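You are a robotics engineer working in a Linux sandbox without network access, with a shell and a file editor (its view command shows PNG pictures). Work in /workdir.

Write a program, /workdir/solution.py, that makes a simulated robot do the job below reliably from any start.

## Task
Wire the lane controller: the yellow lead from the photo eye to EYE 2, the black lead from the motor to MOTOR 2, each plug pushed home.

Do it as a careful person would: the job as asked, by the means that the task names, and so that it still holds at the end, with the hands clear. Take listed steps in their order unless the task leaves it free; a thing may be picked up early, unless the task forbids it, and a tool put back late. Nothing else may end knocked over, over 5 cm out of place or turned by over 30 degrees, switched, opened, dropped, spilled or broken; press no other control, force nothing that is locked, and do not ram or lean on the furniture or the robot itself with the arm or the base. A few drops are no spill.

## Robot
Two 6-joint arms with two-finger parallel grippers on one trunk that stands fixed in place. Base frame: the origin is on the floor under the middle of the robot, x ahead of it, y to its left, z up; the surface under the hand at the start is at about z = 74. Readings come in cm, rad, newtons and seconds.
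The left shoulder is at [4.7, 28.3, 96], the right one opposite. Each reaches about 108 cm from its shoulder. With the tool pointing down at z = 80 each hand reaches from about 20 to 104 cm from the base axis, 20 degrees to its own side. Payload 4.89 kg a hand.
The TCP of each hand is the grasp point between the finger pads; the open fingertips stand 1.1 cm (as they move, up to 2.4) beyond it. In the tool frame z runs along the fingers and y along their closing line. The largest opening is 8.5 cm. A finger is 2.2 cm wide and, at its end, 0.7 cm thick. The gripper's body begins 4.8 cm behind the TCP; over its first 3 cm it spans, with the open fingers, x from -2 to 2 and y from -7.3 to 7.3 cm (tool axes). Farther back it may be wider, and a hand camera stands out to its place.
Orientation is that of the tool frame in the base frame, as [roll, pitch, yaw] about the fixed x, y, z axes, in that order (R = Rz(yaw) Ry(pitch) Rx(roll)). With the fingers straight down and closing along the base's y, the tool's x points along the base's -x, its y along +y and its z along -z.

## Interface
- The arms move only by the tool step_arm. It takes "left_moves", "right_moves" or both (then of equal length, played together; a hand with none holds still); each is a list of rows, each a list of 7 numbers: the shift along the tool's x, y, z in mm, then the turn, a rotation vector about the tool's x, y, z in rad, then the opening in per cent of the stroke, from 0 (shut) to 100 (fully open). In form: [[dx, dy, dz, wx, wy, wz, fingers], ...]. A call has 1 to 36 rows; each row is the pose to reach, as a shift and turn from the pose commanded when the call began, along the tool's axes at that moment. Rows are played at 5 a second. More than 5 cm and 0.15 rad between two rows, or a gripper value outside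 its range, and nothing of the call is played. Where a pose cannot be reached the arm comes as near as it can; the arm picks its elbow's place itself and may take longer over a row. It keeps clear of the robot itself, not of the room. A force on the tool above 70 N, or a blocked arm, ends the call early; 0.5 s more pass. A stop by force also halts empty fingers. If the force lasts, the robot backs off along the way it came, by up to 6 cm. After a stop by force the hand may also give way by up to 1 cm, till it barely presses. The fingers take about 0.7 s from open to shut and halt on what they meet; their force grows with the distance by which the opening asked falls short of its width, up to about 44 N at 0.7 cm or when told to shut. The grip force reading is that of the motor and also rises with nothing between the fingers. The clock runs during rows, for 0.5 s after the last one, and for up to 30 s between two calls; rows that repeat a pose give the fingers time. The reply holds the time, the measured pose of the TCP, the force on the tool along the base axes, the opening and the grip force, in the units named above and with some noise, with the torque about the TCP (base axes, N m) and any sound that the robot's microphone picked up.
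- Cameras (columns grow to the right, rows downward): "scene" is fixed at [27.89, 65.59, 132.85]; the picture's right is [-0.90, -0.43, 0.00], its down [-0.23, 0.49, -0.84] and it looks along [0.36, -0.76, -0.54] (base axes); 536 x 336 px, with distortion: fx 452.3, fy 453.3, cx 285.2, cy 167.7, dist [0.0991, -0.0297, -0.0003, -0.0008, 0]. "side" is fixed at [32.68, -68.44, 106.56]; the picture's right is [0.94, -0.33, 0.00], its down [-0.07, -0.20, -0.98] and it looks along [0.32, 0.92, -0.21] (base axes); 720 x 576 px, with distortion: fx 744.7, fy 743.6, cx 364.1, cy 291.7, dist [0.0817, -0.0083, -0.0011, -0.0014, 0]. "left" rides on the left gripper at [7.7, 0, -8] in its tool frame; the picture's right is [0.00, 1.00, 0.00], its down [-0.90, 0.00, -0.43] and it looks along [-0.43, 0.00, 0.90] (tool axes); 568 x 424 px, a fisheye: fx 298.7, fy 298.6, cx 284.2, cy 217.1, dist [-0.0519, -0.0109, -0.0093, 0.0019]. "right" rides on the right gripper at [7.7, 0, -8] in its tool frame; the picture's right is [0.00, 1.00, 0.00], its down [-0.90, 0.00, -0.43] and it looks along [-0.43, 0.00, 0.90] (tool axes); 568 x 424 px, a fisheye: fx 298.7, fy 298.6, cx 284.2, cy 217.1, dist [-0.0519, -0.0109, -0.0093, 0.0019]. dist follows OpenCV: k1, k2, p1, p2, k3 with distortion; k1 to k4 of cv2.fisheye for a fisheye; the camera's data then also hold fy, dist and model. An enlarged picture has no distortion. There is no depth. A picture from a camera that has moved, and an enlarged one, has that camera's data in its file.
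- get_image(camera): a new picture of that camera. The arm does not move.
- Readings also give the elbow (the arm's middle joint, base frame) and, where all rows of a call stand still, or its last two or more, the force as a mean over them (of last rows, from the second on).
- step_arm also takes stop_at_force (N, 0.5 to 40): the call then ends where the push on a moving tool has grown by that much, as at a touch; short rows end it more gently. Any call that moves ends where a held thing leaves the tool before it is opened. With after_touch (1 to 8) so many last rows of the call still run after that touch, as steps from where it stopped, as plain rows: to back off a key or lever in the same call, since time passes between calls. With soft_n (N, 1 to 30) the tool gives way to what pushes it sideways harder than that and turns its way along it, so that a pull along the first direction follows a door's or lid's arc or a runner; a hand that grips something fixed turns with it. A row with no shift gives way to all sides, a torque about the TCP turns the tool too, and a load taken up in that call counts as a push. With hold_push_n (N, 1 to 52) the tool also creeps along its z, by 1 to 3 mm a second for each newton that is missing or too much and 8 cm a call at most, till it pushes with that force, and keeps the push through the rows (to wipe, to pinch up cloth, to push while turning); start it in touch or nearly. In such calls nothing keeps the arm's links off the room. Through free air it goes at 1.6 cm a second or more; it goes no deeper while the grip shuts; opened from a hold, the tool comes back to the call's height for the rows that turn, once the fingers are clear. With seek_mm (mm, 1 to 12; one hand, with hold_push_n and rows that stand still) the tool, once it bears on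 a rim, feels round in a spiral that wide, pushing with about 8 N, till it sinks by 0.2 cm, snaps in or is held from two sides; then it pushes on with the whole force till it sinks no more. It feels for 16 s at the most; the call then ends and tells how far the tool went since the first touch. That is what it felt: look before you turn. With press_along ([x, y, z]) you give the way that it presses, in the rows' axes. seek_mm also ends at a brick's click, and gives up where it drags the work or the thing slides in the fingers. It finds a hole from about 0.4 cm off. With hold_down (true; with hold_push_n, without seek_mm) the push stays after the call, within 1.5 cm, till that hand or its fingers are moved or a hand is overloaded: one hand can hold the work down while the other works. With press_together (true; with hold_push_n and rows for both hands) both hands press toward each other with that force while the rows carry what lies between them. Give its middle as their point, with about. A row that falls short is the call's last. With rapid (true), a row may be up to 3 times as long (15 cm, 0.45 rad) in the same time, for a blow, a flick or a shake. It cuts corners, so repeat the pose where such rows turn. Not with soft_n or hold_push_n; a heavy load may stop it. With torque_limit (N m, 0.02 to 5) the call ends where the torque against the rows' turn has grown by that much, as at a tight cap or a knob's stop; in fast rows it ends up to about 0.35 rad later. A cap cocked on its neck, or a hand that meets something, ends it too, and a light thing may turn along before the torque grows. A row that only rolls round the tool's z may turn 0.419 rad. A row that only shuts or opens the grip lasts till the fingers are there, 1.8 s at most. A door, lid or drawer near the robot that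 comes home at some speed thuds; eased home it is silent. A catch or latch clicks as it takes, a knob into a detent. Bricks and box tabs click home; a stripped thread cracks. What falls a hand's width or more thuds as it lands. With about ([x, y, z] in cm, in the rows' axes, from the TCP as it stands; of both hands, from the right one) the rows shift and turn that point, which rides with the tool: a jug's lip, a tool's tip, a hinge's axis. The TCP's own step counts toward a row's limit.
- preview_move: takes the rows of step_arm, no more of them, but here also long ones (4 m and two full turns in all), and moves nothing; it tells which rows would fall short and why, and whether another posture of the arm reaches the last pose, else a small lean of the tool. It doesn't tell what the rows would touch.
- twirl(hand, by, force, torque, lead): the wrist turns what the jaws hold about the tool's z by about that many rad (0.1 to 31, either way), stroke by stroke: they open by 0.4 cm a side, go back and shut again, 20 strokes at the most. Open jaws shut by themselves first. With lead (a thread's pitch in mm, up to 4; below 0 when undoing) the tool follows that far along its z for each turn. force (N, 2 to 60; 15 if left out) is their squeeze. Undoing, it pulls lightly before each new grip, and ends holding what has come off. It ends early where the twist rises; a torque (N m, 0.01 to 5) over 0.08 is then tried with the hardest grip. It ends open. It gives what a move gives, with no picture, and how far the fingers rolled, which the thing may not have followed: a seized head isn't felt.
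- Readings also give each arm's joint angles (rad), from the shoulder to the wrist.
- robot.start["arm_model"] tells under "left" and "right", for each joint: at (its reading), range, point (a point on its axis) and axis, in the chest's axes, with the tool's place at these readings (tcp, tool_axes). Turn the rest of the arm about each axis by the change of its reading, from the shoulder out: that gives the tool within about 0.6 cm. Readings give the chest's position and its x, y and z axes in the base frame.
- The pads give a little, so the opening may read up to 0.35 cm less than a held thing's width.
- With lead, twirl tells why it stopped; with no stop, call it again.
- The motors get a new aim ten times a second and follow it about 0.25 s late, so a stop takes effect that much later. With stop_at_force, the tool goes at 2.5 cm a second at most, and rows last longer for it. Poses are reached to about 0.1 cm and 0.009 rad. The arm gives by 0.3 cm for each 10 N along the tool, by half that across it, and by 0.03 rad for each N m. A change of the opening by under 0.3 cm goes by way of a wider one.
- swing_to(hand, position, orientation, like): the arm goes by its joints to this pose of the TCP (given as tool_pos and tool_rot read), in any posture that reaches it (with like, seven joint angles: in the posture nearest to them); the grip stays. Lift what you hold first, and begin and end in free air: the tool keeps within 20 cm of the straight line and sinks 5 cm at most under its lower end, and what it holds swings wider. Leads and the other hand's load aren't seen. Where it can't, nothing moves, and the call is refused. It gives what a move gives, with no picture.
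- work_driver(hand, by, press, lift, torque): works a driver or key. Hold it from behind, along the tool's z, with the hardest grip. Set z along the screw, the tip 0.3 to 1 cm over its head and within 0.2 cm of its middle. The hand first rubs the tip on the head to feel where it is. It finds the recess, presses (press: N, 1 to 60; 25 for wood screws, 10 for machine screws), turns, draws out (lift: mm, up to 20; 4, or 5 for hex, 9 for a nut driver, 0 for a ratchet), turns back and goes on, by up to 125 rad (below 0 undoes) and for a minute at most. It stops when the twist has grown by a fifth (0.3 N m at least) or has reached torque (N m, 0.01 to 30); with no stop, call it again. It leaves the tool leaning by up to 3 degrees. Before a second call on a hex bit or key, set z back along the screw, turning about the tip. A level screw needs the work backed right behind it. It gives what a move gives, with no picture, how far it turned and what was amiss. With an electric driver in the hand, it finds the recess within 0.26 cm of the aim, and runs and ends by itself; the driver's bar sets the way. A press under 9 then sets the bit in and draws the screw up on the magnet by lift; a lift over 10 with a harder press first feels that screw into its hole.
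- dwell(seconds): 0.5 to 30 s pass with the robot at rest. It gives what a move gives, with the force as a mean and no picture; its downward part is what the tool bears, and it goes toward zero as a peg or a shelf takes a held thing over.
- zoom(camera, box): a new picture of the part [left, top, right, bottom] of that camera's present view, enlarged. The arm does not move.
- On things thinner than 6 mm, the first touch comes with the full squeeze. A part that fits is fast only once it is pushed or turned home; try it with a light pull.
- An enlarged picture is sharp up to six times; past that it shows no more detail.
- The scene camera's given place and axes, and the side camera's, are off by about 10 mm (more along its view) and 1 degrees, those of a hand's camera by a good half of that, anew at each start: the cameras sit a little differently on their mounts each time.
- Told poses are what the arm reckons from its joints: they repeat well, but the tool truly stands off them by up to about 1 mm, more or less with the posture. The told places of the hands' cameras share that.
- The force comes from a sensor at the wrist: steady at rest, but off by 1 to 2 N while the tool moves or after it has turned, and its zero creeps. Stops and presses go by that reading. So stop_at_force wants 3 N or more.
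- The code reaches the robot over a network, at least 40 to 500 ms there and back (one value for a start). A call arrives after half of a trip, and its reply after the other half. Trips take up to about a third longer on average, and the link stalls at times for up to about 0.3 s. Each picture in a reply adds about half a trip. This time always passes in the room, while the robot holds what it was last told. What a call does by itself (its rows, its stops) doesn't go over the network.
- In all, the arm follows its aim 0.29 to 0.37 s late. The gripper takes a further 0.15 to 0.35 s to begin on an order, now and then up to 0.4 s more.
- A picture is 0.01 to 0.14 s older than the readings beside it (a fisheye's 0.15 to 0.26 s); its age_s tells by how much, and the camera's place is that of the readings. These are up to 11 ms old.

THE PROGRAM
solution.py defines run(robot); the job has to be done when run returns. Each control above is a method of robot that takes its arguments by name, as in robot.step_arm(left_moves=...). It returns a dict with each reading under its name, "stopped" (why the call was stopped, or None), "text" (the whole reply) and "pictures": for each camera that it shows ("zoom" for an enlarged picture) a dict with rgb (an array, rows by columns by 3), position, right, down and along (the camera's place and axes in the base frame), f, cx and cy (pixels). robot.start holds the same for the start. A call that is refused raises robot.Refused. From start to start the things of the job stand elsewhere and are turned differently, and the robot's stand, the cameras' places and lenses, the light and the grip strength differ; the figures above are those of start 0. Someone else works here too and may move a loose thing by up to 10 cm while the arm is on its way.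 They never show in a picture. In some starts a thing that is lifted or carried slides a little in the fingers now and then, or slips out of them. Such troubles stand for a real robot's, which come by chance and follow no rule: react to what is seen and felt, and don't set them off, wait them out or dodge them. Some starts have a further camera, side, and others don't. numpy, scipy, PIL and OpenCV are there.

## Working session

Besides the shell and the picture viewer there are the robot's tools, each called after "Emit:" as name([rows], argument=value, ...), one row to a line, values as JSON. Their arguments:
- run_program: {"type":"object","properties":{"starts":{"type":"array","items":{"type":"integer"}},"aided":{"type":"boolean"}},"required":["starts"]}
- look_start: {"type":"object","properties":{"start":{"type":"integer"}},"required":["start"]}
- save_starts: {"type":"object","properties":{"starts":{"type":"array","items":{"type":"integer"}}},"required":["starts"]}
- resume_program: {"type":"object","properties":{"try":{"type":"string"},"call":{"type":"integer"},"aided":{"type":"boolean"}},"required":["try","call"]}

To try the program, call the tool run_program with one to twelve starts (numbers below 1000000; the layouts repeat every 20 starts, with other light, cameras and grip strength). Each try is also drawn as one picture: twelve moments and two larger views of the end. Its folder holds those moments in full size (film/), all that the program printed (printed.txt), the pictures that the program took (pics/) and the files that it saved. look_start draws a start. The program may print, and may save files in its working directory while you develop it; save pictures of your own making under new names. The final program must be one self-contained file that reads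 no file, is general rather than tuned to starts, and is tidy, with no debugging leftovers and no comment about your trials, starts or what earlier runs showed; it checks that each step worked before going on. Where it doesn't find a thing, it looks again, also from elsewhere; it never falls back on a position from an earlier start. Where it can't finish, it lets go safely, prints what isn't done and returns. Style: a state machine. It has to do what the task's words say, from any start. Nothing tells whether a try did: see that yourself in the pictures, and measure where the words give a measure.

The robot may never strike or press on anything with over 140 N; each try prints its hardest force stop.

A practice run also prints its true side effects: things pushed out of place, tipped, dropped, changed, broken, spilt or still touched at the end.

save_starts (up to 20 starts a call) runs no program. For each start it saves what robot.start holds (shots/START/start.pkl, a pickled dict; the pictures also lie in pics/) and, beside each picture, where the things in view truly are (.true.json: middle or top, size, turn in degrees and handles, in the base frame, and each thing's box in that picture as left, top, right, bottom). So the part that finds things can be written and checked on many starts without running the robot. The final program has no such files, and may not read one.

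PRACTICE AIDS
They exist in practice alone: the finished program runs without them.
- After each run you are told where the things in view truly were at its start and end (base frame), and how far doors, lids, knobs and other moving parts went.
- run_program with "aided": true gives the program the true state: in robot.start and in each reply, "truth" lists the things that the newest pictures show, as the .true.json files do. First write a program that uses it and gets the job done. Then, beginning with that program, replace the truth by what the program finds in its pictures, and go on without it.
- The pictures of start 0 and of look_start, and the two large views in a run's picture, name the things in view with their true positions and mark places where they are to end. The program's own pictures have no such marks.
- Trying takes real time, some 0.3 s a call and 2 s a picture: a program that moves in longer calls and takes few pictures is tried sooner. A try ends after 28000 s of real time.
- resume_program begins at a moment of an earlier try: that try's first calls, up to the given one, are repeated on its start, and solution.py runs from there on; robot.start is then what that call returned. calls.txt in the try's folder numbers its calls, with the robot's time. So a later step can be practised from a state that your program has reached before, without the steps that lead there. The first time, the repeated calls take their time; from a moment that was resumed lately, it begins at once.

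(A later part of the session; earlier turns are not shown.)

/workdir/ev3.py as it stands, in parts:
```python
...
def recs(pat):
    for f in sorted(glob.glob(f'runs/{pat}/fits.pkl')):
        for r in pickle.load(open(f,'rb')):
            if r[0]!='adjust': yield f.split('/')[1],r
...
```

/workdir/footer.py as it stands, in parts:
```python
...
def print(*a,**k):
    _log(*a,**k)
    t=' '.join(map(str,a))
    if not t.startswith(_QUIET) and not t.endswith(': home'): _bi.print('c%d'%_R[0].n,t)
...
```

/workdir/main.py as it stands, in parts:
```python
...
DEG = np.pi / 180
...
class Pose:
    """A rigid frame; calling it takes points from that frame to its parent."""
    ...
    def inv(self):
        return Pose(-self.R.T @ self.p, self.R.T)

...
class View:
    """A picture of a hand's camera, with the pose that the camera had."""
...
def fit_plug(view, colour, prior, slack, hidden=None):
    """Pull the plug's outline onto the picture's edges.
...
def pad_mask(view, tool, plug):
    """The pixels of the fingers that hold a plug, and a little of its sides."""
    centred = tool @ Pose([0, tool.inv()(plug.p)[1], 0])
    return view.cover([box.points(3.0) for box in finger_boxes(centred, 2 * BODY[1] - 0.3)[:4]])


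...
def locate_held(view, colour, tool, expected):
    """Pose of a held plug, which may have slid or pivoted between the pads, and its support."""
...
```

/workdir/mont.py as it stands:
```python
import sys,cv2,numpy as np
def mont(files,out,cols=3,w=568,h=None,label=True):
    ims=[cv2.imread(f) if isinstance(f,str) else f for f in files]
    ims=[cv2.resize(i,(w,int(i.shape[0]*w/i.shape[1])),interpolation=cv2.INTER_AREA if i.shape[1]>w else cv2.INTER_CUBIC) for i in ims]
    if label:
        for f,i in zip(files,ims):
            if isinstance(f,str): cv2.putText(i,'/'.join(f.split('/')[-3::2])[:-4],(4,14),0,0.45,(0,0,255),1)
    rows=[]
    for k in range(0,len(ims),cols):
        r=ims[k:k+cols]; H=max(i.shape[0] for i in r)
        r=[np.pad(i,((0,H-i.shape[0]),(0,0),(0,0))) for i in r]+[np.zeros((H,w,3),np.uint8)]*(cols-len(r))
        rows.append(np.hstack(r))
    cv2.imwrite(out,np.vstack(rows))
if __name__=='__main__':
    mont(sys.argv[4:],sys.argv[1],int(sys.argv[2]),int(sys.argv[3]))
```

```bash
cd /workdir && sed -n 230,300p runs/013_start2000/log.txt | cut -c1-200; python3 mont.py view/a.png 2 700 runs/013_start2000/dbg_056.jpg runs/013_start2000/dbg_058.jpg runs/013_start2000/dbg_060.jpg runs/013_start2000/dbg_062.jpg
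```

```text
[drag] call 253 t 471
   haul [58.38 16.37 76.33] rpy [180.    0.  168.3] [55.3  9.  76.3]
drawing the yellow lead into the open
   call 255 left [58.39, 16.35, 76.41] F [-0.2  0.   1.1] w 2.64 stopped in row 20 (left hand): the force on the tool changed by as much as was asked; the commanded pose now lies on the row's line, as
[find] call 260 t 492
   #65 locate_plug [59.57  6.09 74.74] rpy [ -0.9  -0.1 -43.6] sup 0.98 | true [59.6, 6.1, 74.8] yaw -43.0 tilt 90 ft [74.0, 75.6] err [ 0.01 -0.05 -0.06] (0.1s)
   #66 trace 35.5 cm [57.7  7.8 74.2] -> [70.7 30.6 74.2] (0.15s)
yellow plug for EYE 2 at [59.57  6.09 74.74], heading -44 deg
[drag] call 263 t 494
   haul [55.54  9.88 76.33] rpy [180.    0.  135.7] [58.6 13.5 76.3]
drawing the yellow lead into the open
   call 265 left [55.59, 9.9, 76.37] F [ 0.3 -0.6  0.5] w 2.64 stopped in row 20 (left hand): the force on the tool changed by as much as was asked; the commanded pose now lies on the row's line, as f
[find] call 270 t 516
   #67 locate_plug [62.84 10.37 74.73] rpy [ -0.2  -0.3 -27.5] sup 0.98 | true [62.8, 10.4, 74.8] yaw -28.0 tilt 90 ft [74.0, 75.6] err [ 0.08 -0.06 -0.07] (0.2s)
   #68 trace 35.5 cm [60.6 11.5 74.2] -> [70.8 30.7 74.2] (0.15s)
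yellow plug for EYE 2 at [62.84 10.37 74.73], heading -27 deg
[grasp] call 273 t 518
   #69 fit_lying [62.88 10.36 74.84] rpy [ -0.2  -0.1 -27.5] sup 0.97 | true [62.8, 10.4, 74.8] yaw -28.0 tilt 90 ft [74.0, 75.6] err [ 0.13 -0.06  0.04] (0.1s)
   #70 locate_gripped [62.86 10.3  74.84] rpy [ -0.3  -0.2 -27.5] sup 0.96 d [ 0.01 -0.04  0.  ] [-0.1 -0.1  0.1] | true [62.8, 10.4, 74.8] yaw -27.0 tilt 90 ft [74.0, 75.6] err [ 0.11 -0.12  0.04] (0
[carry] call 278 t 528
[align] call 279 t 532
   #71 locate_held [63.59  8.47 78.16] rpy [-0.1 -0.2 -0.3] sup 0.96 d [-0.03  0.03  0.02] [ 0.  -0.1 -0.1] | true [63.5, 8.5, 78.1] yaw 0.0 tilt 90 ft [77.3, 78.9] err [ 0.14 -0.03  0.06] (0.6s)
[insert] call 280 t 532
[push] call 281 t 536
   call 284 left [71.51, 8.47, 80.21] F [-9.3  0.6 -0.9] w 1.79 None []
   call 285 left [71.99, 8.47, 80.19] F [-10.    0.8  -1. ] w 1.79 None ['heard: snap']
   call 286 left [72.02, 8.47, 80.21] F [-23.4   1.8   0.8] w 1.79 None []
pushed with 23 N to -0.12 cm from home, and it snapped in
   call 287 left [71.99, 8.48, 80.18] F [-3.6 -0.2 -2.3] w 1.79 None []
[check] call 289 t 553
   #72 fit_plug [72.52  8.46 78.12] rpy [-0.1  0.9  0.1] sup 0.83 | true [72.5, 8.5, 78.0] yaw 0.0 tilt 89 ft [77.2, 78.9] err [ 0.07 -0.04  0.12] (0.0s)
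the plug in EYE 2 stands -0.04 cm from home
[inspect] call 291 t 554
[check] call 291 t 554
   #73 fit_plug [72.51 28.97 78.08] rpy [0.1 0.1 0. ] sup 0.85 | true [72.5, 29.0, 78.0] yaw 0.0 tilt 90 ft [77.2, 78.8] err [ 0.06 -0.03  0.08] (0.0s)
the plug in the photo eye stands -0.00 cm from home
[inspect] call 293 t 557
[check] call 294 t 561
   #74 fit_plug [ 72.58 -19.91  77.96] rpy [-0.4 -2.  -0. ] sup 0.70 | true [72.4, -20.0, 78.0] yaw 0.0 tilt 90 ft [77.2, 78.8] err [ 0.05  0.09 -0.04] (0.0s)
the plug in the motor stands -0.08 cm from home
[inspect] call 296 t 564
[check] call 296 t 564
   #75 fit_plug [72.57 -3.73 77.95] rpy [ 0.4 -2.1  0.3] sup 0.66 | true [72.4, -3.8, 78.0] yaw 0.0 tilt 89 ft [77.2, 78.8] err [ 0.05  0.07 -0.05] (0.0s)
the plug in MOTOR 2 stands -0.10 cm from home
[inspect] call 298 t 566
[finish] call 298 t 566
yellow plug in the photo eye: home
yellow plug in EYE 2: home
black plug in the motor: home
black plug in MOTOR 2: home
```

View /workdir/view/a.png

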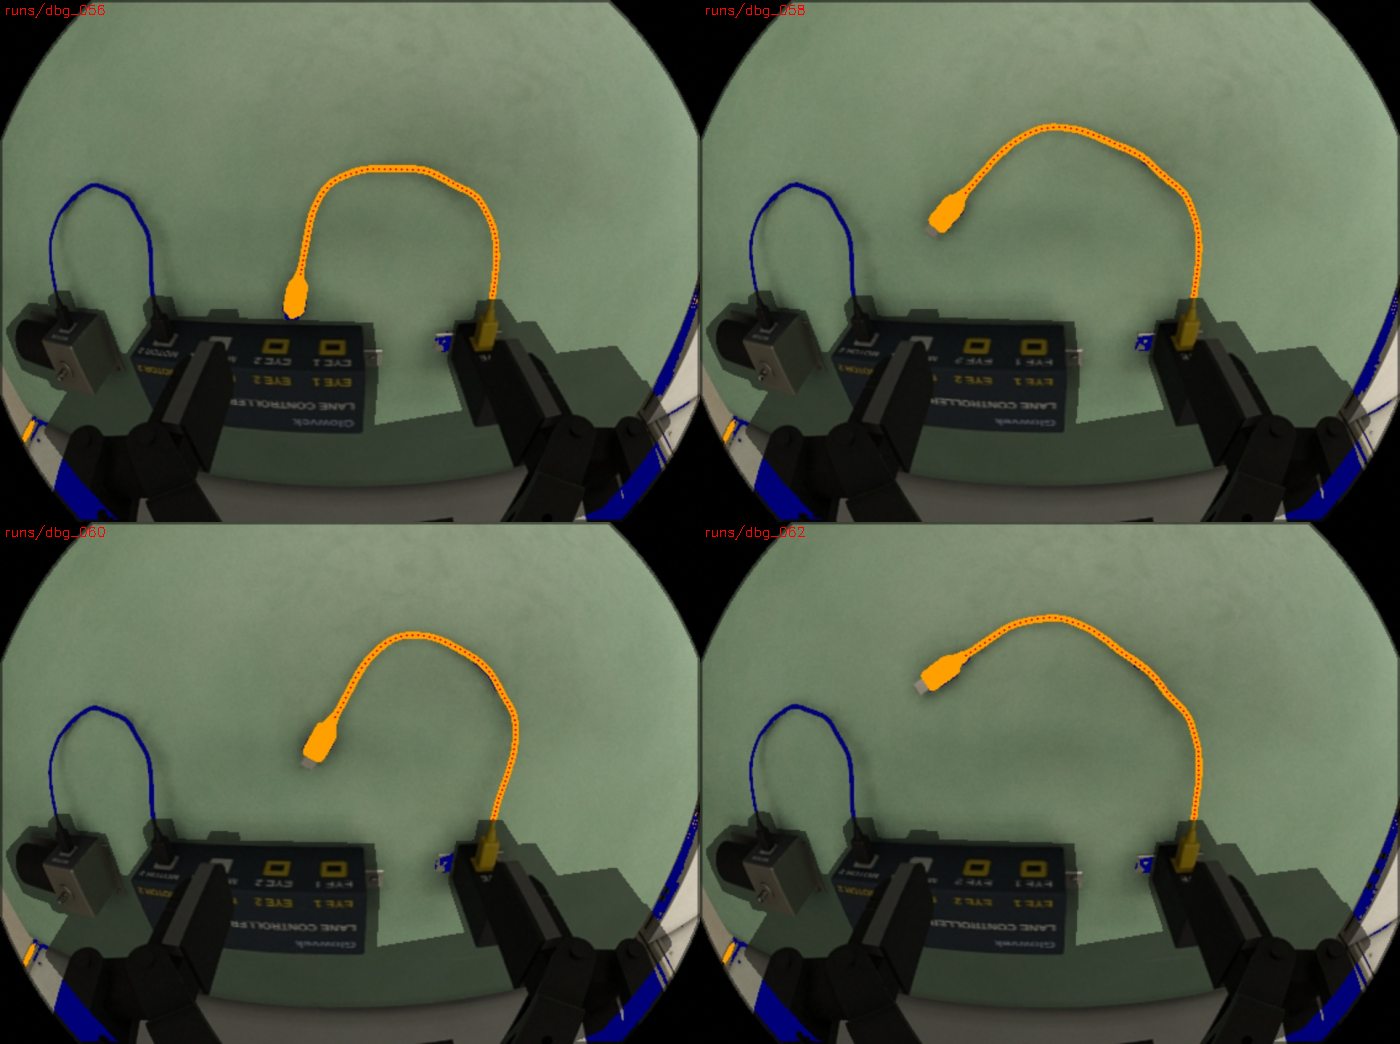

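```bash
cd /workdir && grep -v "digit\|   call" runs/013_start2015/log.txt | cut -c1-170 | head -150
```

```text
[survey] call 0 t 0
[measure] call 6 t 12
   adjust trim [ 0.03 -0.55  0.34] [0.25 0.61 0.69] misfit [0.2 0.2 0.2 0.2 0.1 0.2 0.2]
socket of the photo eye at [79.03 23.79 78.15], heading 0.1 deg
socket of EYE 2 at [78.98  3.32 78.19], heading 0.0 deg
[find] call 23 t 36
   #1 locate_plug [66.97 20.22 74.92] rpy [  0.4  -0.4 -23.2] sup 0.95 | true [67.0, 20.4, 74.8] yaw -23.0 tilt 90 ft [74.0, 75.6] err [ 0.02 -0.2   0.12] (0.1s)
   #2 trace 35.5 cm [64.6 21.5 74.4] -> [59.5  6.  74.4] (0.13s)
   #3 locate_plug [60.73  5.51 74.93] rpy [ -0.4  -0.3 -23. ] sup 0.96 | true [60.7, 5.7, 74.8] yaw -23.0 tilt 90 ft [74.0, 75.6] err [ 0.07 -0.21  0.13] (0.1s)
   #4 trace 35.5 cm [58.3  6.5 74.4] -> [65.8 20.9 74.4] (0.14s)
yellow plug for the photo eye at [66.97 20.22 74.92], heading -23 deg
FAULT tip the plug onto its side
[find] call 30 t 54
   #5 locate_plug [67.38 21.07 74.93] rpy [  0.1  -0.2 -19.2] sup 0.96 | true [67.4, 21.3, 74.8] yaw -19.0 tilt 90 ft [74.0, 75.6] err [ 0.03 -0.24  0.13] (0.1s)
   #6 trace 35.5 cm [65.  22.2 74.4] -> [59.5  6.  74.4] (0.14s)
   #7 locate_plug [60.74  5.51 74.93] rpy [ -0.3  -0.3 -23. ] sup 0.96 | true [60.7, 5.7, 74.8] yaw -23.0 tilt 90 ft [74.0, 75.6] err [ 0.09 -0.21  0.13] (0.1s)
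   #8 trace 35.5 cm [58.3  6.5 74.4] -> [66.1 21.5 74.4] (0.11s)
yellow plug for the photo eye at [67.38 21.07 74.93], heading -19 deg
[grasp] call 34 t 57
   #9 fit_lying [67.38 21.04 74.92] rpy [  0.1  -0.2 -19.1] sup 0.97 | true [67.4, 21.3, 74.8] yaw -19.0 tilt 90 ft [74.0, 75.6] err [ 0.03 -0.28  0.12] (0.0s)
   #10 locate_gripped [67.28 20.9  74.92] rpy [ -0.4  -0.2 -19.3] sup 0.91 d [-0.05 -0.12  0.  ] [-0.5  0.1 -0.2] | true [67.3, 21.1, 74.8] yaw -19.0 tilt 90 ft [74.0, 75
[carry] call 39 t 69
[align] call 40 t 73
   #11 locate_held [68.74 23.7  78.17] rpy [ 0.  -0.6 -0.1] sup 0.93 d [ 0.05 -0.01 -0.01] [-0.  -0.5 -0.1] | true [68.7, 23.9, 78.1] yaw 0.0 tilt 90 ft [77.3, 78.9] err 
FAULT miss
[insert] call 41 t 73
[push] call 42 t 78
pushed with 14 N to 1.20 cm from home
[align] call 45 t 86
   #12 locate_held [68.76 23.72 77.63] rpy [-0.2  0.  -0.1] sup 0.89 d [-0.02 -0.02 -0.02] [-0.1  0.1  0. ] | true [68.7, 23.9, 77.5] yaw 0.0 tilt 90 ft [76.7, 78.4] err 
[insert] call 46 t 86
[push] call 47 t 91
pushed with 26 N to -0.04 cm from home, and it snapped in
[check] call 55 t 109
   #13 fit_plug [77.54 23.81 78.15] rpy [0.3 0.1 0.3] sup 0.77 | true [77.5, 24.0, 78.0] yaw 0.0 tilt 90 ft [77.2, 78.8] err [ 0.09 -0.19  0.15] (0.0s)
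the plug in the photo eye stands -0.01 cm from home
[find] call 57 t 110
   #14 locate_plug [61.17  5.43 74.93] rpy [ -0.2  -0.6 -46.9] sup 0.92 | true [61.2, 5.6, 74.8] yaw -47.0 tilt 90 ft [74.0, 75.6] err [-0.   -0.21  0.13] (0.1s)
   #15 trace 35.0 cm [59.4  7.3 74.4] -> [75.6 25.4 74.4] (0.14s)
yellow plug for EYE 2 at [61.17  5.43 74.93], heading -47 deg
[grasp] call 60 t 114
   #16 fit_lying [61.17  5.38 74.88] rpy [  0.   -0.5 -46.9] sup 0.98 | true [61.2, 5.6, 74.8] yaw -47.0 tilt 90 ft [74.0, 75.6] err [ 0.   -0.26  0.08] (0.1s)
   #17 locate_gripped [61.03  5.31 74.91] rpy [  0.1  -0.5 -47.5] sup 0.94 d [-0.04 -0.13  0.03] [ 0.1  0.  -0.6] | true [61.1, 5.5, 74.8] yaw -47.0 tilt 90 ft [74.0, 75.
[carry] call 65 t 125
FAULT drop
[lost] call 69 t 137
the plug left the fingers
[check] call 71 t 142
   #18 fit_plug [76.28  3.34 78.19] rpy [-0.  -0.   0.1] sup 0.14 | true [70.7, 4.3, 74.8] yaw -25.0 tilt 90 ft [74.0, 75.6] err [ 5.63 -0.96  3.39] (0.0s)
no plug in EYE 2
[find] call 73 t 144
   #19 locate_plug [70.66  4.17 74.94] rpy [ -0.1   0.1 -24.9] sup 0.96 | true [70.7, 4.3, 74.8] yaw -25.0 tilt 90 ft [74.0, 75.6] err [ 0.01 -0.15  0.14] (0.2s)
   #20 trace 35.5 cm [68.4  5.2 74.4] -> [75.8 25.4 74.4] (0.15s)
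yellow plug for EYE 2 at [70.66  4.17 74.94], heading -25 deg
[grasp] call 76 t 148
   #21 fit_lying [70.66  4.11 74.93] rpy [  0.   -0.2 -24.9] sup 0.97 | true [70.7, 4.3, 74.8] yaw -25.0 tilt 90 ft [74.0, 75.6] err [ 0.   -0.21  0.13] (0.1s)
   #22 locate_gripped [70.57  3.99 74.93] rpy [  0.4  -0.3 -25. ] sup 0.93 d [-0.03 -0.16 -0.  ] [ 0.4 -0.1 -0.2] | true [70.6, 4.2, 74.8] yaw -25.0 tilt 90 ft [74.0, 75.
[carry] call 81 t 159
[align] call 82 t 164
   #23 locate_held [68.67  3.31 78.12] rpy [-0.   0.  -0.1] sup 0.95 d [-0.03  0.01 -0.08] [-0.   0.  -0.2] | true [68.7, 3.5, 78.0] yaw 0.0 tilt 90 ft [77.2, 78.9] err [
FAULT half
[insert] call 83 t 164
[check] call 88 t 178
   #24 fit_plug [77.02  3.3  78.2 ] rpy [-0.1  0.1  0.1] sup 0.77 | true [77.0, 3.5, 78.1] yaw 0.0 tilt 89 ft [77.2, 78.9] err [ 0.07 -0.2   0.1 ] (0.0s)
the plug in EYE 2 stands 0.46 cm from home
[regrip] call 90 t 180
   #25 fit_plug [77.02  3.3  78.2 ] rpy [0.  0.3 0. ] sup 0.78 | true [77.0, 3.5, 78.1] yaw 0.0 tilt 89 ft [77.2, 78.9] err [ 0.07 -0.2   0.1 ] (0.0s)
[push] call 93 t 187
pushed with 26 N to -0.05 cm from home, and it snapped in
[check] call 99 t 200
   #26 fit_plug [77.46  3.3  78.19] rpy [0.6 0.2 0.2] sup 0.64 | true [77.5, 3.5, 78.0] yaw 0.0 tilt 90 ft [77.2, 78.9] err [ 0.01 -0.2   0.19] (0.0s)
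the plug in EYE 2 stands 0.03 cm from home
[measure] call 102 t 206
   adjust trim [-0.46 -0.07  0.34] [0.38 0.52 0.53] misfit [0.4 0.9 0.4 0.3 0.4 0.6 0.3 0.3 0.6 0.4 0.7]
socket of the motor at [ 79.01 -25.08  77.95], heading 0.2 deg
socket of MOTOR 2 at [78.99 -8.89 77.95], heading 0.1 deg
[find] call 119 t 232
   #27 locate_plug [60.79  0.58 74.73] rpy [0.  0.1 7.1] sup 0.74 | true [60.7, 0.6, 74.8] yaw 7.0 tilt 90 ft [74.0, 75.6] err [-0.03 -0.04 -0.07] (0.1s)
   #28 trace 35.5 cm [58.1  0.5 74.2] -> [ 60.2 -17.8  74.2] (0.14s)
   #29 locate_plug [ 63.05 -17.29  74.73] rpy [-1.2 -0.3  7.4] sup 0.78 | true [62.9, -17.2, 74.8] yaw 7.0 tilt 90 ft [74.0, 75.6] err [ 0.02 -0.11 -0.07] (0.1s)
   #30 trace 35.5 cm [ 60.4 -17.7  74.2] -> [57.9  0.3 74.2] (0.14s)
black plug for the motor at [ 63.05 -17.29  74.73], heading 7 deg
[grasp] call 123 t 236
   #31 fit_lying [ 63.24 -17.35  74.58] rpy [-0.1 -1.4  7.1] sup 0.93 | true [62.9, -17.2, 74.8] yaw 7.0 tilt 90 ft [74.0, 75.6] err [ 0.22 -0.17 -0.22] (0.0s)
   #32 locate_gripped [ 63.31 -17.57  74.6 ] rpy [-0.5 -1.6  7.5] sup 0.86 d [ 0.04 -0.17  0.02] [-0.4 -0.2  0.4] | true [63.0, -17.5, 74.8] yaw 7.0 tilt 90 ft [74.0, 75.
[carry] call 128 t 248
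FAULT drop
[lost] call 132 t 260
the plug left the fingers
[check] call 134 t 264
   #33 fit_plug [ 77.1  -25.08  77.95] rpy [-0.  -0.   0.2] sup 0.04 | true [69.4, -24.6, 74.8] yaw 1.0 tilt 90 ft [74.0, 75.6] err [ 7.57 -0.48  3.15] (0.0s)
no plug in the motor
[find] call 136 t 266
   #34 locate_plug [ 69.52 -24.65  74.71] rpy [-0.6  0.5  0.4] sup 0.87 | true [69.4, -24.6, 74.8] yaw 1.0 tilt 90 ft [74.0, 75.6] err [-0.01 -0.05 -0.09] (0.1s)
   #35 trace 35.5 cm [ 67.  -24.9  74.2] -> [58.8 -2.  74.2] (0.13s)
   #36 locate_plug [61.14 -0.   74.73] rpy [-0.2  0.2 39.6] sup 0.73 | true [61.0, 0.0, 74.8] yaw 39.0 tilt 90 ft [74.0, 75.6] err [ 0.04 -0.08 -0.07] (0.1s)
   #37 trace 35.5 cm [59.1 -1.5 74.2] -> [ 66.4 -24.9  74.2] (0.15s)
black plug for the motor at [ 69.52 -24.65  74.71], heading 0 deg
[grasp] call 140 t 270
   #38 fit_lying [ 69.7  -24.7   74.56] rpy [ 0.  -1.5  0.5] sup 0.92 | true [69.4, -24.6, 74.8] yaw 1.0 tilt 90 ft [74.0, 75.6] err [ 0.17 -0.1  -0.24] (0.0s)
   #39 locate_gripped [ 69.71 -24.88  74.57] rpy [-0.2 -1.9 -0.1] sup 0.87 d [ 0.01 -0.17  0.01] [-0.2 -0.4 -0.7] | true [69.4, -24.7, 74.8] yaw 0.0 tilt 90 ft [74.0, 75.
[carry] call 145 t 282
[align] call 146 t 285
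   #40 locate_held [ 68.89 -25.18  78.1 ] rpy [-0.1  1.4  0.4] sup 0.95 d [-0.18 -0.03  0.15] [-0.   1.6  0.1] | true [68.7, -25.0, 78.2] yaw 0.0 tilt 88 ft [77.3, 79.1] 
FAULT miss
[insert] call 147 t 285
[push] call 148 t 291
pushed with 16 N to 0.82 cm from home
[align] call 152 t 300
   #41 locate_held [ 69.21 -25.14  77.38] rpy [0.2 0.2 0.4] sup 0.94 d [ 0.    0.02 -0.02] [ 0.   0.2 -0. ] | true [69.0, -25.0, 77.5] yaw 0.0 tilt 90 ft [76.7, 78.3] err
[insert] call 153 t 300
[push] call 154 t 305
pushed with 26 N to -0.05 cm from home, and it snapped in
[check] call 162 t 323
   #42 fit_plug [ 77.63 -25.14  77.94] rpy [-0.2 -2.2  0.2] sup 0.65 | true [77.4, -25.0, 78.0] yaw 0.0 tilt 90 ft [77.2, 78.8] err [ 0.11 -0.14 -0.06] (0.0s)
the plug in the motor stands -0.13 cm from home
[find] call 164 t 324
   #43 locate_plug [61.5  -0.53 74.74] rpy [ 0.3  0.1 57.5] sup 0.70 | true [61.4, -0.6, 74.8] yaw 57.0 tilt 90 ft [74.0, 75.6] err [ 0.03 -0.04 -0.06] (0.1s)
   #44 trace 35.5 cm [60.1 -2.6 74.2] -> [ 74.4 -26.4  74.2] (0.15s)
black plug for MOTOR 2 at [61.5  -0.53 74.74], heading 57 deg
FAULT tip the plug onto its side
[find] call 170 t 341
   #45 locate_plug [60.    0.13 74.73] rpy [ 0.8  0.1 68.9] sup 0.68 | true [60.0, 0.1, 74.8] yaw 69.0 tilt 90 ft [74.0, 75.6] err [-0.05 -0.09 -0.07] (0.1s)
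   #46 trace 35.5 cm [59.1 -2.2 74.2] -> [ 74.4 -26.4  74.2] (0.15s)
black plug for MOTOR 2 at [60.    0.13 74.73], heading 69 deg
[grasp] call 173 t 344
   #47 fit_lying [60.09  0.27 74.58] rpy [ 0.2 -0.5 68.6] sup 0.88 | true [60.0, 0.1, 74.8] yaw 69.0 tilt 90 ft [74.0, 75.6] err [ 0.04  0.05 -0.22] (0.1s)
   #48 locate_gripped [60.19  0.36 74.56] rpy [-0.6 -1.5 68.6] sup 0.77 d [ 0.12 -0.06 -0.02] [-0.9 -1.   0. ] | true [60.0, 0.1, 74.8] yaw 69.0 tilt 90 ft [74.0, 75.6] e
[carry] call 178 t 357
[align] call 179 t 362
   #49 locate_held [69.22 -9.01 77.82] rpy [-0.4 -3.1  0.5] sup 0.77 d [ 0.13 -0.05 -0.05] [-0.1 -2.8  0.4] | true [68.7, -8.9, 78.2] yaw 0.0 tilt 89 ft [77.3, 79.0] err 
FAULT half
[insert] call 180 t 362
[check] call 185 t 377
   #50 fit_plug [76.28 -8.85 77.95] rpy [ 0.2  0.2 -1.9] sup 0.33 | true [76.7, -8.6, 77.2] yaw -4.0 tilt 107 ft [75.7, 78.8] err [-0.55 -0.25  0.75] (0.0s)
no plug in MOTOR 2
[find] call 187 t 378
   #51 locate_plug [78.68 -8.02 74.75] rpy [0. 0. 0.] sup 0.00 | true [76.7, -8.6, 77.2] yaw -4.0 tilt 107 ft [75.7, 78.8] err [ 1.86  0.58 -2.45] (0.1s)
   #52 trace 35.5 cm [76.3 -7.9 74.2] -> [ 72.9 -26.4  74.2] (0.14s)
   #53 trace 35.5 cm [ 77.2 -26.5  74.2] -> [72.  -8.2 74.2] (0.15s)
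   #54 trace 35.5 cm [ 76.1 -26.7  74.2] -> [72.8 -8.1 74.2] (0.15s)
   #55 trace 35.5 cm [ 78.8 -26.5  74.2] -> [70.7 -8.1 74.2] (0.16s)
   #56 locate_plug [78.46 -9.64 74.74] rpy [-2.3 -0.2 -8. ] sup 0.53 | true [76.7, -8.6, 77.2] yaw -4.0 tilt 107 ft [75.7, 78.8] err [ 1.64 -1.02 -2.46] (0.2s)
   #57 trace 35.5 cm [76.1 -9.5 74.2] -> [ 71.9 -28.2  74.2] (0.15s)
black plug for MOTOR 2 at [78.46 -9.64 74.74], heading -8 deg
[drag] call 197 t 394
   haul [73.13 -8.92 76.33] rpy [180.    0.  170.5] [62.8 -8.4 76.3]
drawing the black lead into the open
[find] call 204 t 418
   #58 locate_plug [66.83 -7.28 74.73] rpy [-0.1  0.1 17.8] sup 0.69 | true [66.7, -7.2, 74.8] yaw 18.0 tilt 90 ft [74.0, 75.6] err [ 0.01 -0.12 -0.06] (0.2s)
```

```bash
cd /workdir && ls runs/013_start2000/pics | sed -n 1,200p | tr '\n' ' '; sed -n 205,225p runs/013_start2000/calls.txt | cut -c1-200; cat ev3.py
```

```text
000_left.json 000_left.png 000_right.json 000_right.png 000_scene.json 000_scene.png 000_side.json 000_side.png 003_right.json 003_right.png 007_left.json 007_left.png 010_zoom.json 010_zoom.png 011_zoom.json 011_zoom.png 013_zoom.json 013_zoom.png 014_zoom.json 014_zoom.png 017_zoom.json 017_zoom.png 018_zoom.json 018_zoom.png 020_zoom.json 020_zoom.png 021_zoom.json 021_zoom.png 022_zoom.json 022_zoom.png 025_zoom.json 025_zoom.png 027_zoom.json 027_zoom.png 030_left.json 030_left.png 031_zoom.json 031_zoom.png 032_zoom.json 032_zoom.png 038_left.json 038_left.png 039_zoom.json 039_zoom.png 040_zoom.json 040_zoom.png 043_zoom.json 043_zoom.png 047_zoom.json 047_zoom.png 050_zoom.json 050_zoom.png 058_zoom.json 058_zoom.png 072_zoom.json 072_zoom.png 075_left.json 075_left.png 076_zoom.json 076_zoom.png 078_zoom.json 078_zoom.png 082_zoom.json 082_zoom.png 092_zoom.json 092_zoom.png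 095_left.json 095_left.png 096_zoom.json 096_zoom.png 098_zoom.json 098_zoom.png 102_zoom.json 102_zoom.png 104_zoom.json 104_zoom.png 113_zoom.json 113_zoom.png 114_zoom.json 114_zoom.png 126_zoom.json 126_zoom.png 129_zoom.json 129_zoom.png 131_zoom.json 131_zoom.png 133_zoom.json 133_zoom.png 134_zoom.json 134_zoom.png 136_zoom.json 136_zoom.png 137_zoom.json 137_zoom.png 140_zoom.json 140_zoom.png 141_zoom.json 141_zoom.png 142_zoom.json 142_zoom.png 144_zoom.json 144_zoom.png 146_zoom.json 146_zoom.png 148_right.json 148_right.png 149_zoom.json 149_zoom.png 150_zoom.json 150_zoom.png 153_zoom.json 153_zoom.png 156_zoom.json 156_zoom.png 166_zoom.json 166_zoom.png 168_right.json 168_right.png 169_zoom.json 169_zoom.png 170_zoom.json 170_zoom.png 172_zoom.json 172_zoom.png 176_zoom.json 176_zoom.png 178_zoom.json 178_zoom.png 185_zoom.json 185_zoom.png 197_zoom.json 197_zoom.png 199_right.json 199_right.png 200_zoom.json 200_zoom.png 206_right.json 206_right.png 207_zoom.json 207_zoom.png 210_zoom.json 210_zoom.png 213_zoom.json 213_zoom.png 215_zoom.json 215_zoom.png 223_zoom.json 223_zoom.png 224_zoom.json 224_zoom.png 235_zoom.json 235_zoom.png 245_zoom.json 245_zoom.png 247_zoom.json 247_zoom.png 249_left.json 249_left.png 250_zoom.json 250_zoom.png 261_left.json 261_left.png 262_zoom.json 262_zoom.png 272_left.json 272_left.png 273_zoom.json 273_zoom.png 283_left.json 283_left.png 284_zoom.json 284_zoom.png 294_left.json 294_left.png 295_zoom.json 295_zoom.png 305_left.json 305_left.png 306_zoom.json 306_zoom.png 315_left.json 315_left.png 316_zoom.json 316_zoom.png 319_zoom.json 319_zoom.png 322_zoom.json 322_zoom.png 324_zoom.json 324_zoom.png 336_zoom.json 336_zoom.png 338_zoom.json 338_zoom.png 341_zoom.json 341_zoom.png 343_zoom.json 343_zoom.png 205 363.8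 s step_arm
206 365.7 s step_arm
207 368.1 s step_arm
208 368.4 s zoom
209 370.9 s step_arm
210 371.2 s zoom
211 373.7 s step_arm
212 373.9 s get_image
213 374.6 s zoom
214 377.5 s step_arm
215 382.4 s step_arm
216 383.7 s step_arm
217 386.2 s step_arm
218 391.0 s step_arm
219 393.7 s step_arm
220 395.6 s step_arm
221 397.7 s step_arm
222 397.9 s get_image
223 398.5 s zoom
224 401.7 s step_arm
225 406.5 s step_arm
import pickle,glob,numpy as np,cv2,sys
from main import *
np.set_printoptions(suppress=True,linewidth=200,precision=2)
def recs(pat):
    for f in sorted(glob.glob(f'runs/{pat}/fits.pkl')):
        for r in pickle.load(open(f,'rb')):
            if r[0]!='adjust': yield f.split('/')[1],r
def draw(view,pose,tag,hid=None,size=500,crop=None):
    im=view.picture['rgb'][...,::-1].copy(); im=(255*(im/255.)**0.7).astype(np.uint8)
    _,px,n=plug_outline(view,pose,hid)
    o,d=edge_offsets(plug_contrast(view.rgb,tag[0]),px,n,4)
    c=px.mean(0).astype(int); h=int(np.abs(px-c).max()*1.4); k=size/(2*h)
    M=np.array([[k,0,(h-c[0])*k],[0,k,(h-c[1])*k]]); im=cv2.warpAffine(im,M,(size,size),flags=cv2.INTER_CUBIC)
    for (u,v),oo,dd in zip(px*k+M[:,2],o,d): cv2.circle(im,(int(round(u*8)),int(round(v*8))),14,(0,255,0) if abs(oo)<1.2 and dd>1.5 else (0,0,255),-1,cv2.LINE_AA,3)
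    cv2.putText(im,tag[1],(5,22),0,0.6,(255,255,255),2); return im
if __name__=='__main__':
    ims=[]
    for d,r in recs('012_start100[237]'):
        name,N,pic,vp,c,a,res,sup,truth=r
        if name=='locate_plug' and sup<0.8 and len(ims)<6:
            v=View(pic,Pose(*vp)); print(pic['rgb'].shape,pic['f'],pic['cx'],pic['cy'],pic.get('fy'))
            ims.append(draw(v,Pose(*res),(c,f'{d} {N} {sup:.2f}')))
    cv2.imwrite('view/a.png',np.vstack([np.hstack(ims[i:i+3]) for i in range(0,6,3)]))
```

```bash
cd /workdir && grep -n "#4[7-9] \|#50 " runs/013_start2015/log.txt | cut -c1-260; grep -A14 "#49 " runs/013_start2015/log.txt | cut -c1-200; python3 mont.py view/a.png 2 700 runs/013_start2015/dbg_048.jpg runs/013_start2015/dbg_049.jpg runs/013_start2015/dbg_050.jpg runs/013_start2015/dbg_041.jpg
```

```text
155:   #47 fit_lying [60.09  0.27 74.58] rpy [ 0.2 -0.5 68.6] sup 0.88 | true [60.0, 0.1, 74.8] yaw 69.0 tilt 90 ft [74.0, 75.6] err [ 0.04  0.05 -0.22] (0.1s)
156:   #48 locate_gripped [60.19  0.36 74.56] rpy [-0.6 -1.5 68.6] sup 0.77 d [ 0.12 -0.06 -0.02] [-0.9 -1.   0. ] | true [60.0, 0.1, 74.8] yaw 69.0 tilt 90 ft [74.0, 75.6] err [ 0.14  0.14 -0.24] (0.2s)
159:   #49 locate_held [69.22 -9.01 77.82] rpy [-0.4 -3.1  0.5] sup 0.77 d [ 0.13 -0.05 -0.05] [-0.1 -2.8  0.4] | true [68.7, -8.9, 78.2] yaw 0.0 tilt 89 ft [77.3, 79.0] err [ 0.39 -0.11 -0.38] (0.6s)
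164:   #50 fit_plug [76.28 -8.85 77.95] rpy [ 0.2  0.2 -1.9] sup 0.33 | true [76.7, -8.6, 77.2] yaw -4.0 tilt 107 ft [75.7, 78.8] err [-0.55 -0.25  0.75] (0.0s)
   #49 locate_held [69.22 -9.01 77.82] rpy [-0.4 -3.1  0.5] sup 0.77 d [ 0.13 -0.05 -0.05] [-0.1 -2.8  0.4] | true [68.7, -8.9, 78.2] yaw 0.0 tilt 89 ft [77.3, 79.0] err [ 0.39 -0.11 -0.38] (0.6s)
FAULT half
[insert] call 180 t 362
   call 182 right [76.5, -8.77, 80.18] F [-5.6  0.6 -0.7] w 1.8 None []
[check] call 185 t 377
   #50 fit_plug [76.28 -8.85 77.95] rpy [ 0.2  0.2 -1.9] sup 0.33 | true [76.7, -8.6, 77.2] yaw -4.0 tilt 107 ft [75.7, 78.8] err [-0.55 -0.25  0.75] (0.0s)
no plug in MOTOR 2
[find] call 187 t 378
   #51 locate_plug [78.68 -8.02 74.75] rpy [0. 0. 0.] sup 0.00 | true [76.7, -8.6, 77.2] yaw -4.0 tilt 107 ft [75.7, 78.8] err [ 1.86  0.58 -2.45] (0.1s)
   #52 trace 35.5 cm [76.3 -7.9 74.2] -> [ 72.9 -26.4  74.2] (0.14s)
   #53 trace 35.5 cm [ 77.2 -26.5  74.2] -> [72.  -8.2 74.2] (0.15s)
   #54 trace 35.5 cm [ 76.1 -26.7  74.2] -> [72.8 -8.1 74.2] (0.15s)
   #55 trace 35.5 cm [ 78.8 -26.5  74.2] -> [70.7 -8.1 74.2] (0.16s)
   #56 locate_plug [78.46 -9.64 74.74] rpy [-2.3 -0.2 -8. ] sup 0.53 | true [76.7, -8.6, 77.2] yaw -4.0 tilt 107 ft [75.7, 78.8] err [ 1.64 -1.02 -2.46] (0.2s)
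   #57 trace 35.5 cm [76.1 -9.5 74.2] -> [ 71.9 -28.2  74.2] (0.15s)
```

View /workdir/view/a.png

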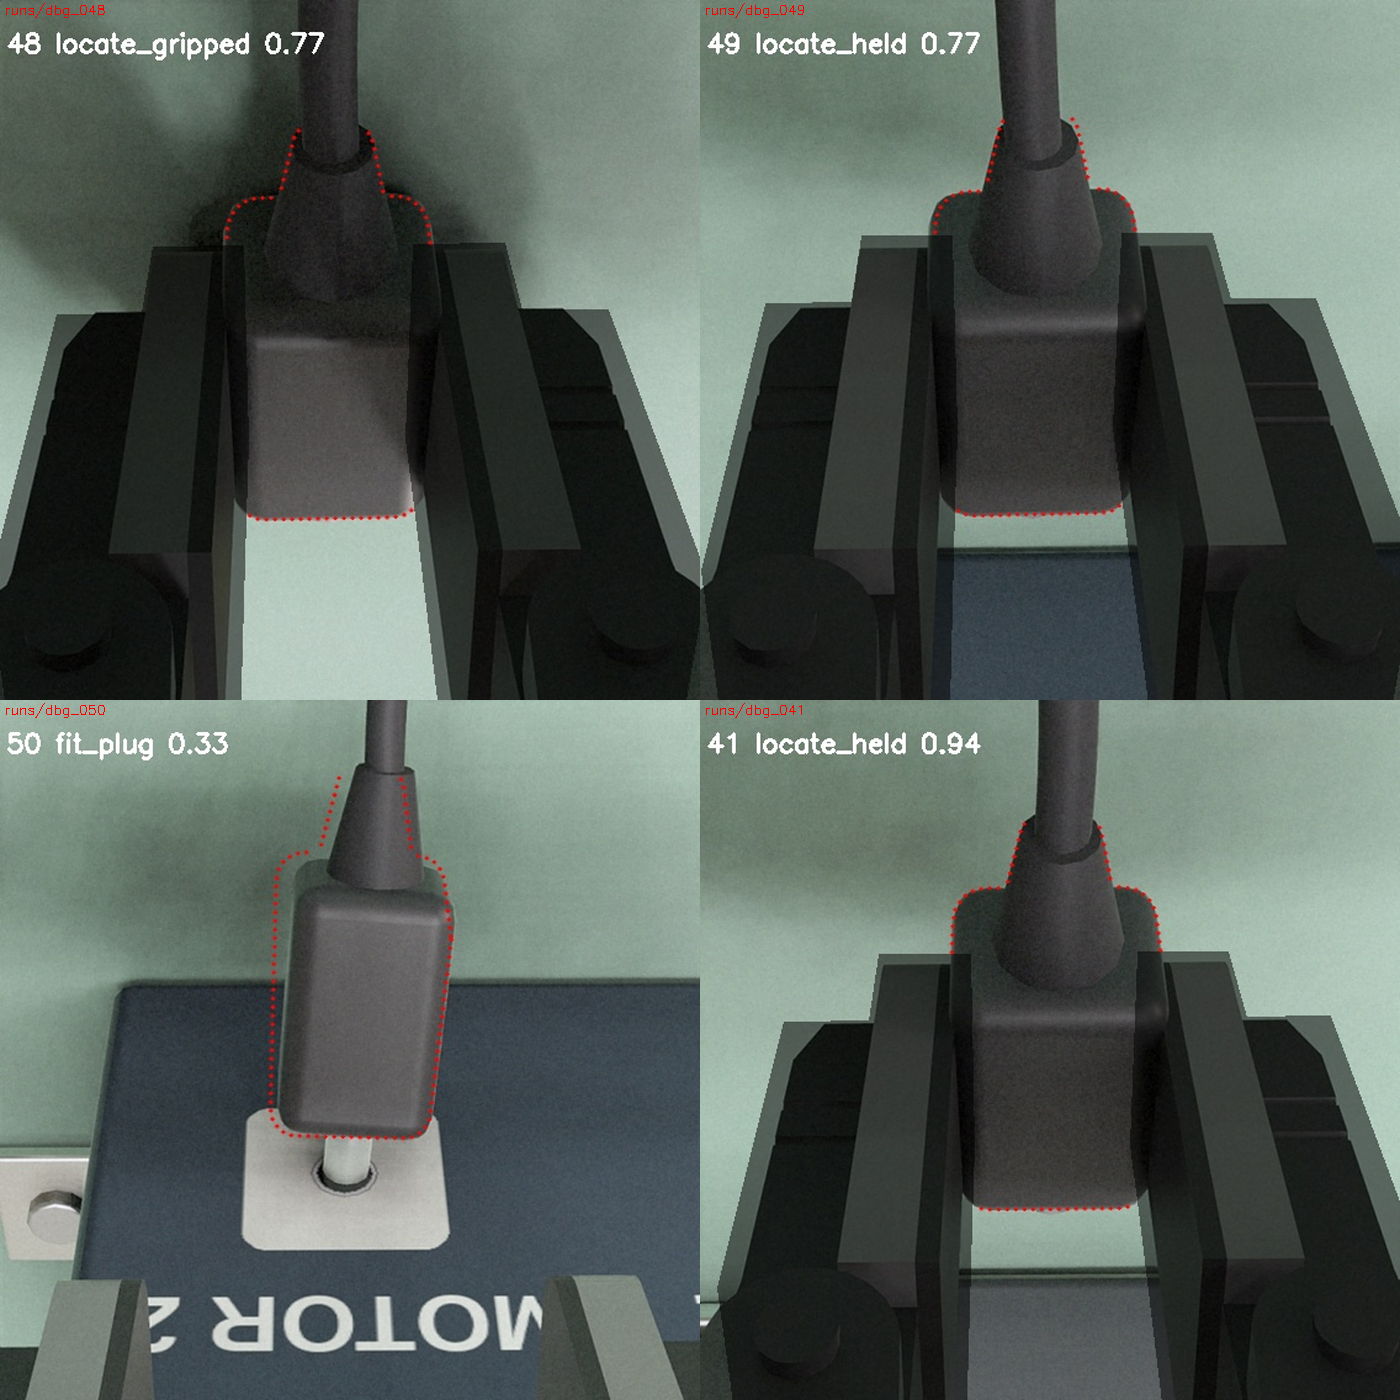

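```bash
cd /workdir && ls runs | tr '\n' ' ' && cat > ev4.py <<'EOF'
import sys,pickle,numpy as np
from ev3 import *
import main as M
from multiprocessing import Pool
def terr(p,truth,c):
    T=[t for t in (truth or []) if 'plug' in t['name']]
    if not T: return None
    t=min(T,key=lambda t:np.linalg.norm(np.array(t['centre'])-p.p))
    return p([0.05 if c=='yellow' else -0.125,0,0])-np.array(t['centre']), t['tilt']
def work(item):
    d,r=item
    name,N,pic,vp,c,a,res,sup,truth=r
    v=View(pic,Pose(*vp)); tool,exp=Pose(*a[0]),Pose(*a[1])
    out=[]
    p,s=locate_held(v,c,tool,exp); out.append((p,s))
    pads=pad_mask(v,tool,p)
    for sl in ([0.5,0.1,0.5,1.5*DEG,8*DEG,1.5*DEG],[0.5,0.1,0.5,0.5*DEG,8*DEG,0.5*DEG],[0.5,0.2,0.5,3*DEG,8*DEG,3*DEG]):
        sl=np.array(sl)
        q,s2=fit_plug(v,c,p,sl,pads); q,s2=fit_plug(v,c,q,sl,pads); out.append((q,s2))
    return d,N,c,[(terr(p,truth,c),s,(tool.inv()@p).p[1],Rotation.from_matrix(p.R).as_euler('xyz',degrees=True)) for p,s in out]
if __name__=='__main__':
    items=[(d,r) for pat in ('011*','012*','013*') for d,r in recs(pat) if r[0]=='locate_held']
    with Pool(8) as P: R=P.map(work,items)
    pickle.dump(R,open('ev4.pkl','wb'))
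    for c in ('yellow','black'):
        for k in range(4):
            E=np.array([r[3][k][0][0] for r in R if r[2]==c and r[3][k][0]]); S=np.array([r[3][k][1] for r in R if r[2]==c])
            print(c,k,len(E),'mean',E.mean(0),'sd',E.std(0),'max',np.abs(E-E.mean(0)).max(0),'sup',S.mean().round(3),S.min().round(2))
    for r in R:
        if r[3][0][1]<0.88: print(r[0],r[1],r[2],[(x[0][0].round(2),round(x[1],2),x[3].round(1)) for x in r[3][:2]])
EOF
nproc; time python3 ev4.py
```

```text
002_start0 003_start0 004_start0 005_start0 006_start0 007_start0 008_start1 008_start11 008_start2 008_start4 008_start7 008_start8 009_start11 009_start13 009_start2 010_start10 010_start16 010_start3 010_start5 011_start11 011_start15 011_start18 011_start19 011_start6 011_start9 012_start1002 012_start1003 012_start1004 012_start1005 012_start1007 012_start1008 012_start1010 012_start1012 012_start1013 012_start1014 012_start1016 012_start1017 013_start2000 013_start2009 013_start2011 013_start2015 2multiprocessing.pool.RemoteTraceback: 
"""
Traceback (most recent call last):
  File "/workdir/ev4.py", line 13, in work
    v=View(pic,Pose(*vp)); tool,exp=Pose(*a[0]),Pose(*a[1])
                                                ~~~~^^^^^^^
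TypeError: Pose.__init__() takes from 1 to 3 positional arguments but 569 were given
"""

The above exception was the direct cause of the following exception:

Traceback (most recent call last):
  File "/workdir/ev4.py", line 23, in <module>
    with Pool(8) as P: R=P.map(work,items)
                         ~~~~~^^^^^^^^^^^^
TypeError: Pose.__init__() takes from 1 to 3 positional arguments but 569 were given

real	0m15.635s
user	0m20.831s
sys	0m1.719s
```

```bash
cd /workdir && python3 - <<'EOF'
from ev3 import *
import collections
C=collections.Counter()
for pat in ('011*','012*','013*'):
    for d,r in recs(pat):
        if r[0] in('locate_held','locate_gripped'): C[(d[:3],r[0],tuple(type(x).__name__ for x in r[5]))]+=1
print(C)
EOF
sed -i "s/('011\*','012\*','013\*')/('012*','013*')/; s/Pool(8)/Pool(2)/" ev4.py; time python3 ev4.py
```

```text
Counter({('012', 'locate_held', ('tuple', 'ndarray')): 48, ('013', 'locate_gripped', ('tuple', 'tuple')): 29, ('013', 'locate_held', ('tuple', 'tuple')): 29, ('011', 'locate_held', ('tuple', 'ndarray')): 24})multiprocessing.pool.RemoteTraceback: 
"""
Traceback (most recent call last):
  File "/workdir/ev4.py", line 13, in work
    v=View(pic,Pose(*vp)); tool,exp=Pose(*a[0]),Pose(*a[1])
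                                                ~~~~^^^^^^^
TypeError: Pose.__init__() takes from 1 to 3 positional arguments but 569 were given
"""

The above exception was the direct cause of the following exception:

Traceback (most recent call last):
  File "/workdir/ev4.py", line 23, in <module>
    with Pool(2) as P: R=P.map(work,items)
                         ~~~~~^^^^^^^^^^^^
TypeError: Pose.__init__() takes from 1 to 3 positional arguments but 569 were given

real	0m13.104s
user	0m17.437s
sys	0m0.626s
```

```bash
cd /workdir && python3 - <<'EOF'
import re
s=open('ev4.py').read()
s=s.replace("""    v=View(pic,Pose(*vp)); tool,exp=Pose(*a[0]),Pose(*a[1])
""","""    v=View(pic,Pose(*vp))
    if isinstance(a[1],tuple): tool,exp=Pose(*a[0]),Pose(*a[1]); pads=_pm(v,tool,exp)
    else: exp,pads=Pose(*a[0]),a[1]; tool=exp
    M.pad_mask=lambda *x: pads
""").replace("    pads=pad_mask(v,tool,p)\n","").replace("def terr","_pm=M.pad_mask\ndef terr").replace("('012*','013*')","('011*','012*','013*')")
open('ev4.py','w').write(s)
EOF
time python3 ev4.py
```

```text
yellow 0 52 mean [ 0.06 -0.01 -0.  ] sd [0.1  0.11 0.09] max [0.23 0.23 0.31] sup 0.925 0.77
yellow 1 52 mean [ 0.07 -0.02 -0.01] sd [0.09 0.11 0.08] max [0.23 0.23 0.19] sup 0.942 0.79
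yellow 2 52 mean [ 0.07 -0.02 -0.01] sd [0.09 0.11 0.08] max [0.23 0.23 0.19] sup 0.939 0.8
yellow 3 52 mean [ 0.07 -0.02 -0.01] sd [0.09 0.11 0.08] max [0.23 0.23 0.19] sup 0.943 0.83
black 0 49 mean [ 0.08 -0.01 -0.13] sd [0.12 0.11 0.09] max [0.33 0.19 0.25] sup 0.917 0.77
black 1 49 mean [ 0.08 -0.01 -0.13] sd [0.1  0.11 0.08] max [0.2  0.21 0.17] sup 0.937 0.88
black 2 49 mean [ 0.08 -0.01 -0.13] sd [0.1  0.11 0.08] max [0.2  0.2  0.17] sup 0.936 0.88
black 3 49 mean [ 0.08 -0.01 -0.13] sd [0.1  0.11 0.08] max [0.2  0.21 0.17] sup 0.937 0.88
011_start11 21 black [(array([-0.25,  0.04, -0.05]), np.float64(0.88), array([-0.2,  3.6, -0.5])), (array([-0.12,  0.07, -0.18]), np.float64(0.96), array([ 0. ,  1.7, -0.2]))]
011_start18 21 black [(array([-0.21, -0.02, -0.03]), np.float64(0.83), array([-0.1,  5.2,  0.6])), (array([-0.1 , -0.04, -0.14]), np.float64(0.92), array([-0.4,  3.9,  0. ]))]
011_start19 13 yellow [(array([-0.13, -0.11,  0.14]), np.float64(0.79), array([0.1, 1.5, 0.5])), (array([ 0.02, -0.15,  0.02]), np.float64(0.93), array([ 0.1, -0. , -0.3]))]
011_start6 21 black [(array([ 0.15,  0.07, -0.05]), np.float64(0.87), array([ 0.1, -1.3, -0.4])), (array([ 0.15,  0.08, -0.04]), np.float64(0.91), array([ 0.1, -1.1, -0.1]))]
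011_start6 27 black [(array([ 0.22,  0.06, -0.17]), np.float64(0.83), array([ 0.1,  0.5, -0.6])), (array([ 0.15,  0.09, -0.1 ]), np.float64(0.92), array([ 0.2,  1.6, -0.1]))]
012_start1007 27 black [(array([ 0.09,  0.17, -0.01]), np.float64(0.87), array([-0.2,  2.4, -0.4])), (array([ 0.16,  0.2 , -0.08]), np.float64(0.94), array([-0.2,  1.5,  0. ]))]
012_start1008 7 yellow [(array([ 0.29,  0.08, -0.02]), np.float64(0.77), array([-0.2, -3.4, -0.1])), (array([ 0.26,  0.08, -0.  ]), np.float64(0.79), array([ 0.2, -3.2,  0.1]))]
012_start1008 13 yellow [(array([ 0.27,  0.07, -0.07]), np.float64(0.87), array([ 0. , -1. ,  0.2])), (array([ 0.2 ,  0.05, -0.02]), np.float64(0.95), array([-0.2, -0.2, -0.2]))]
012_start1008 29 black [(array([ 0.26, -0.04, -0.13]), np.float64(0.87), array([ 0.1,  0.8, -0.3])), (array([ 0.24, -0.03, -0.1 ]), np.float64(0.92), array([ 0.1,  1.2, -0. ]))]
012_start1010 13 yellow [(array([-0.03, -0.06,  0.03]), np.float64(0.78), array([ -0. , -12.1,  -0.1])), (array([ 0.01, -0.07, -0.  ]), np.float64(0.94), array([  2.6, -12.2,  -0.2]))]
012_start1012 13 yellow [(array([0.01, 0.04, 0.01]), np.float64(0.85), array([0. , 1.4, 0.3])), (array([ 0.13,  0.01, -0.09]), np.float64(0.94), array([-0.2, -0.1, -0.4]))]
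012_start1013 31 black [(array([ 0.11,  0.15, -0.07]), np.float64(0.81), array([0. , 1. , 0.2])), (array([ 0.1 ,  0.17, -0.06]), np.float64(0.89), array([-0. ,  1.2,  0.8]))]
012_start1017 13 yellow [(array([ 0.02, -0.08,  0.31]), np.float64(0.83), array([0.1, 0.2, 0.4])), (array([ 0.18, -0.12,  0.18]), np.float64(0.93), array([-0.1, -2. , -0.3]))]
013_start2015 49 black [(array([ 0.39, -0.11, -0.38]), np.float64(0.77), array([-0.4, -3.1,  0.5])), (array([ 0.12, -0.14, -0.14]), np.float64(0.96), array([-0.5,  0.8,  0.5]))]
real	0m35.383s
user	1m4.367s
sys	0m0.935s
```

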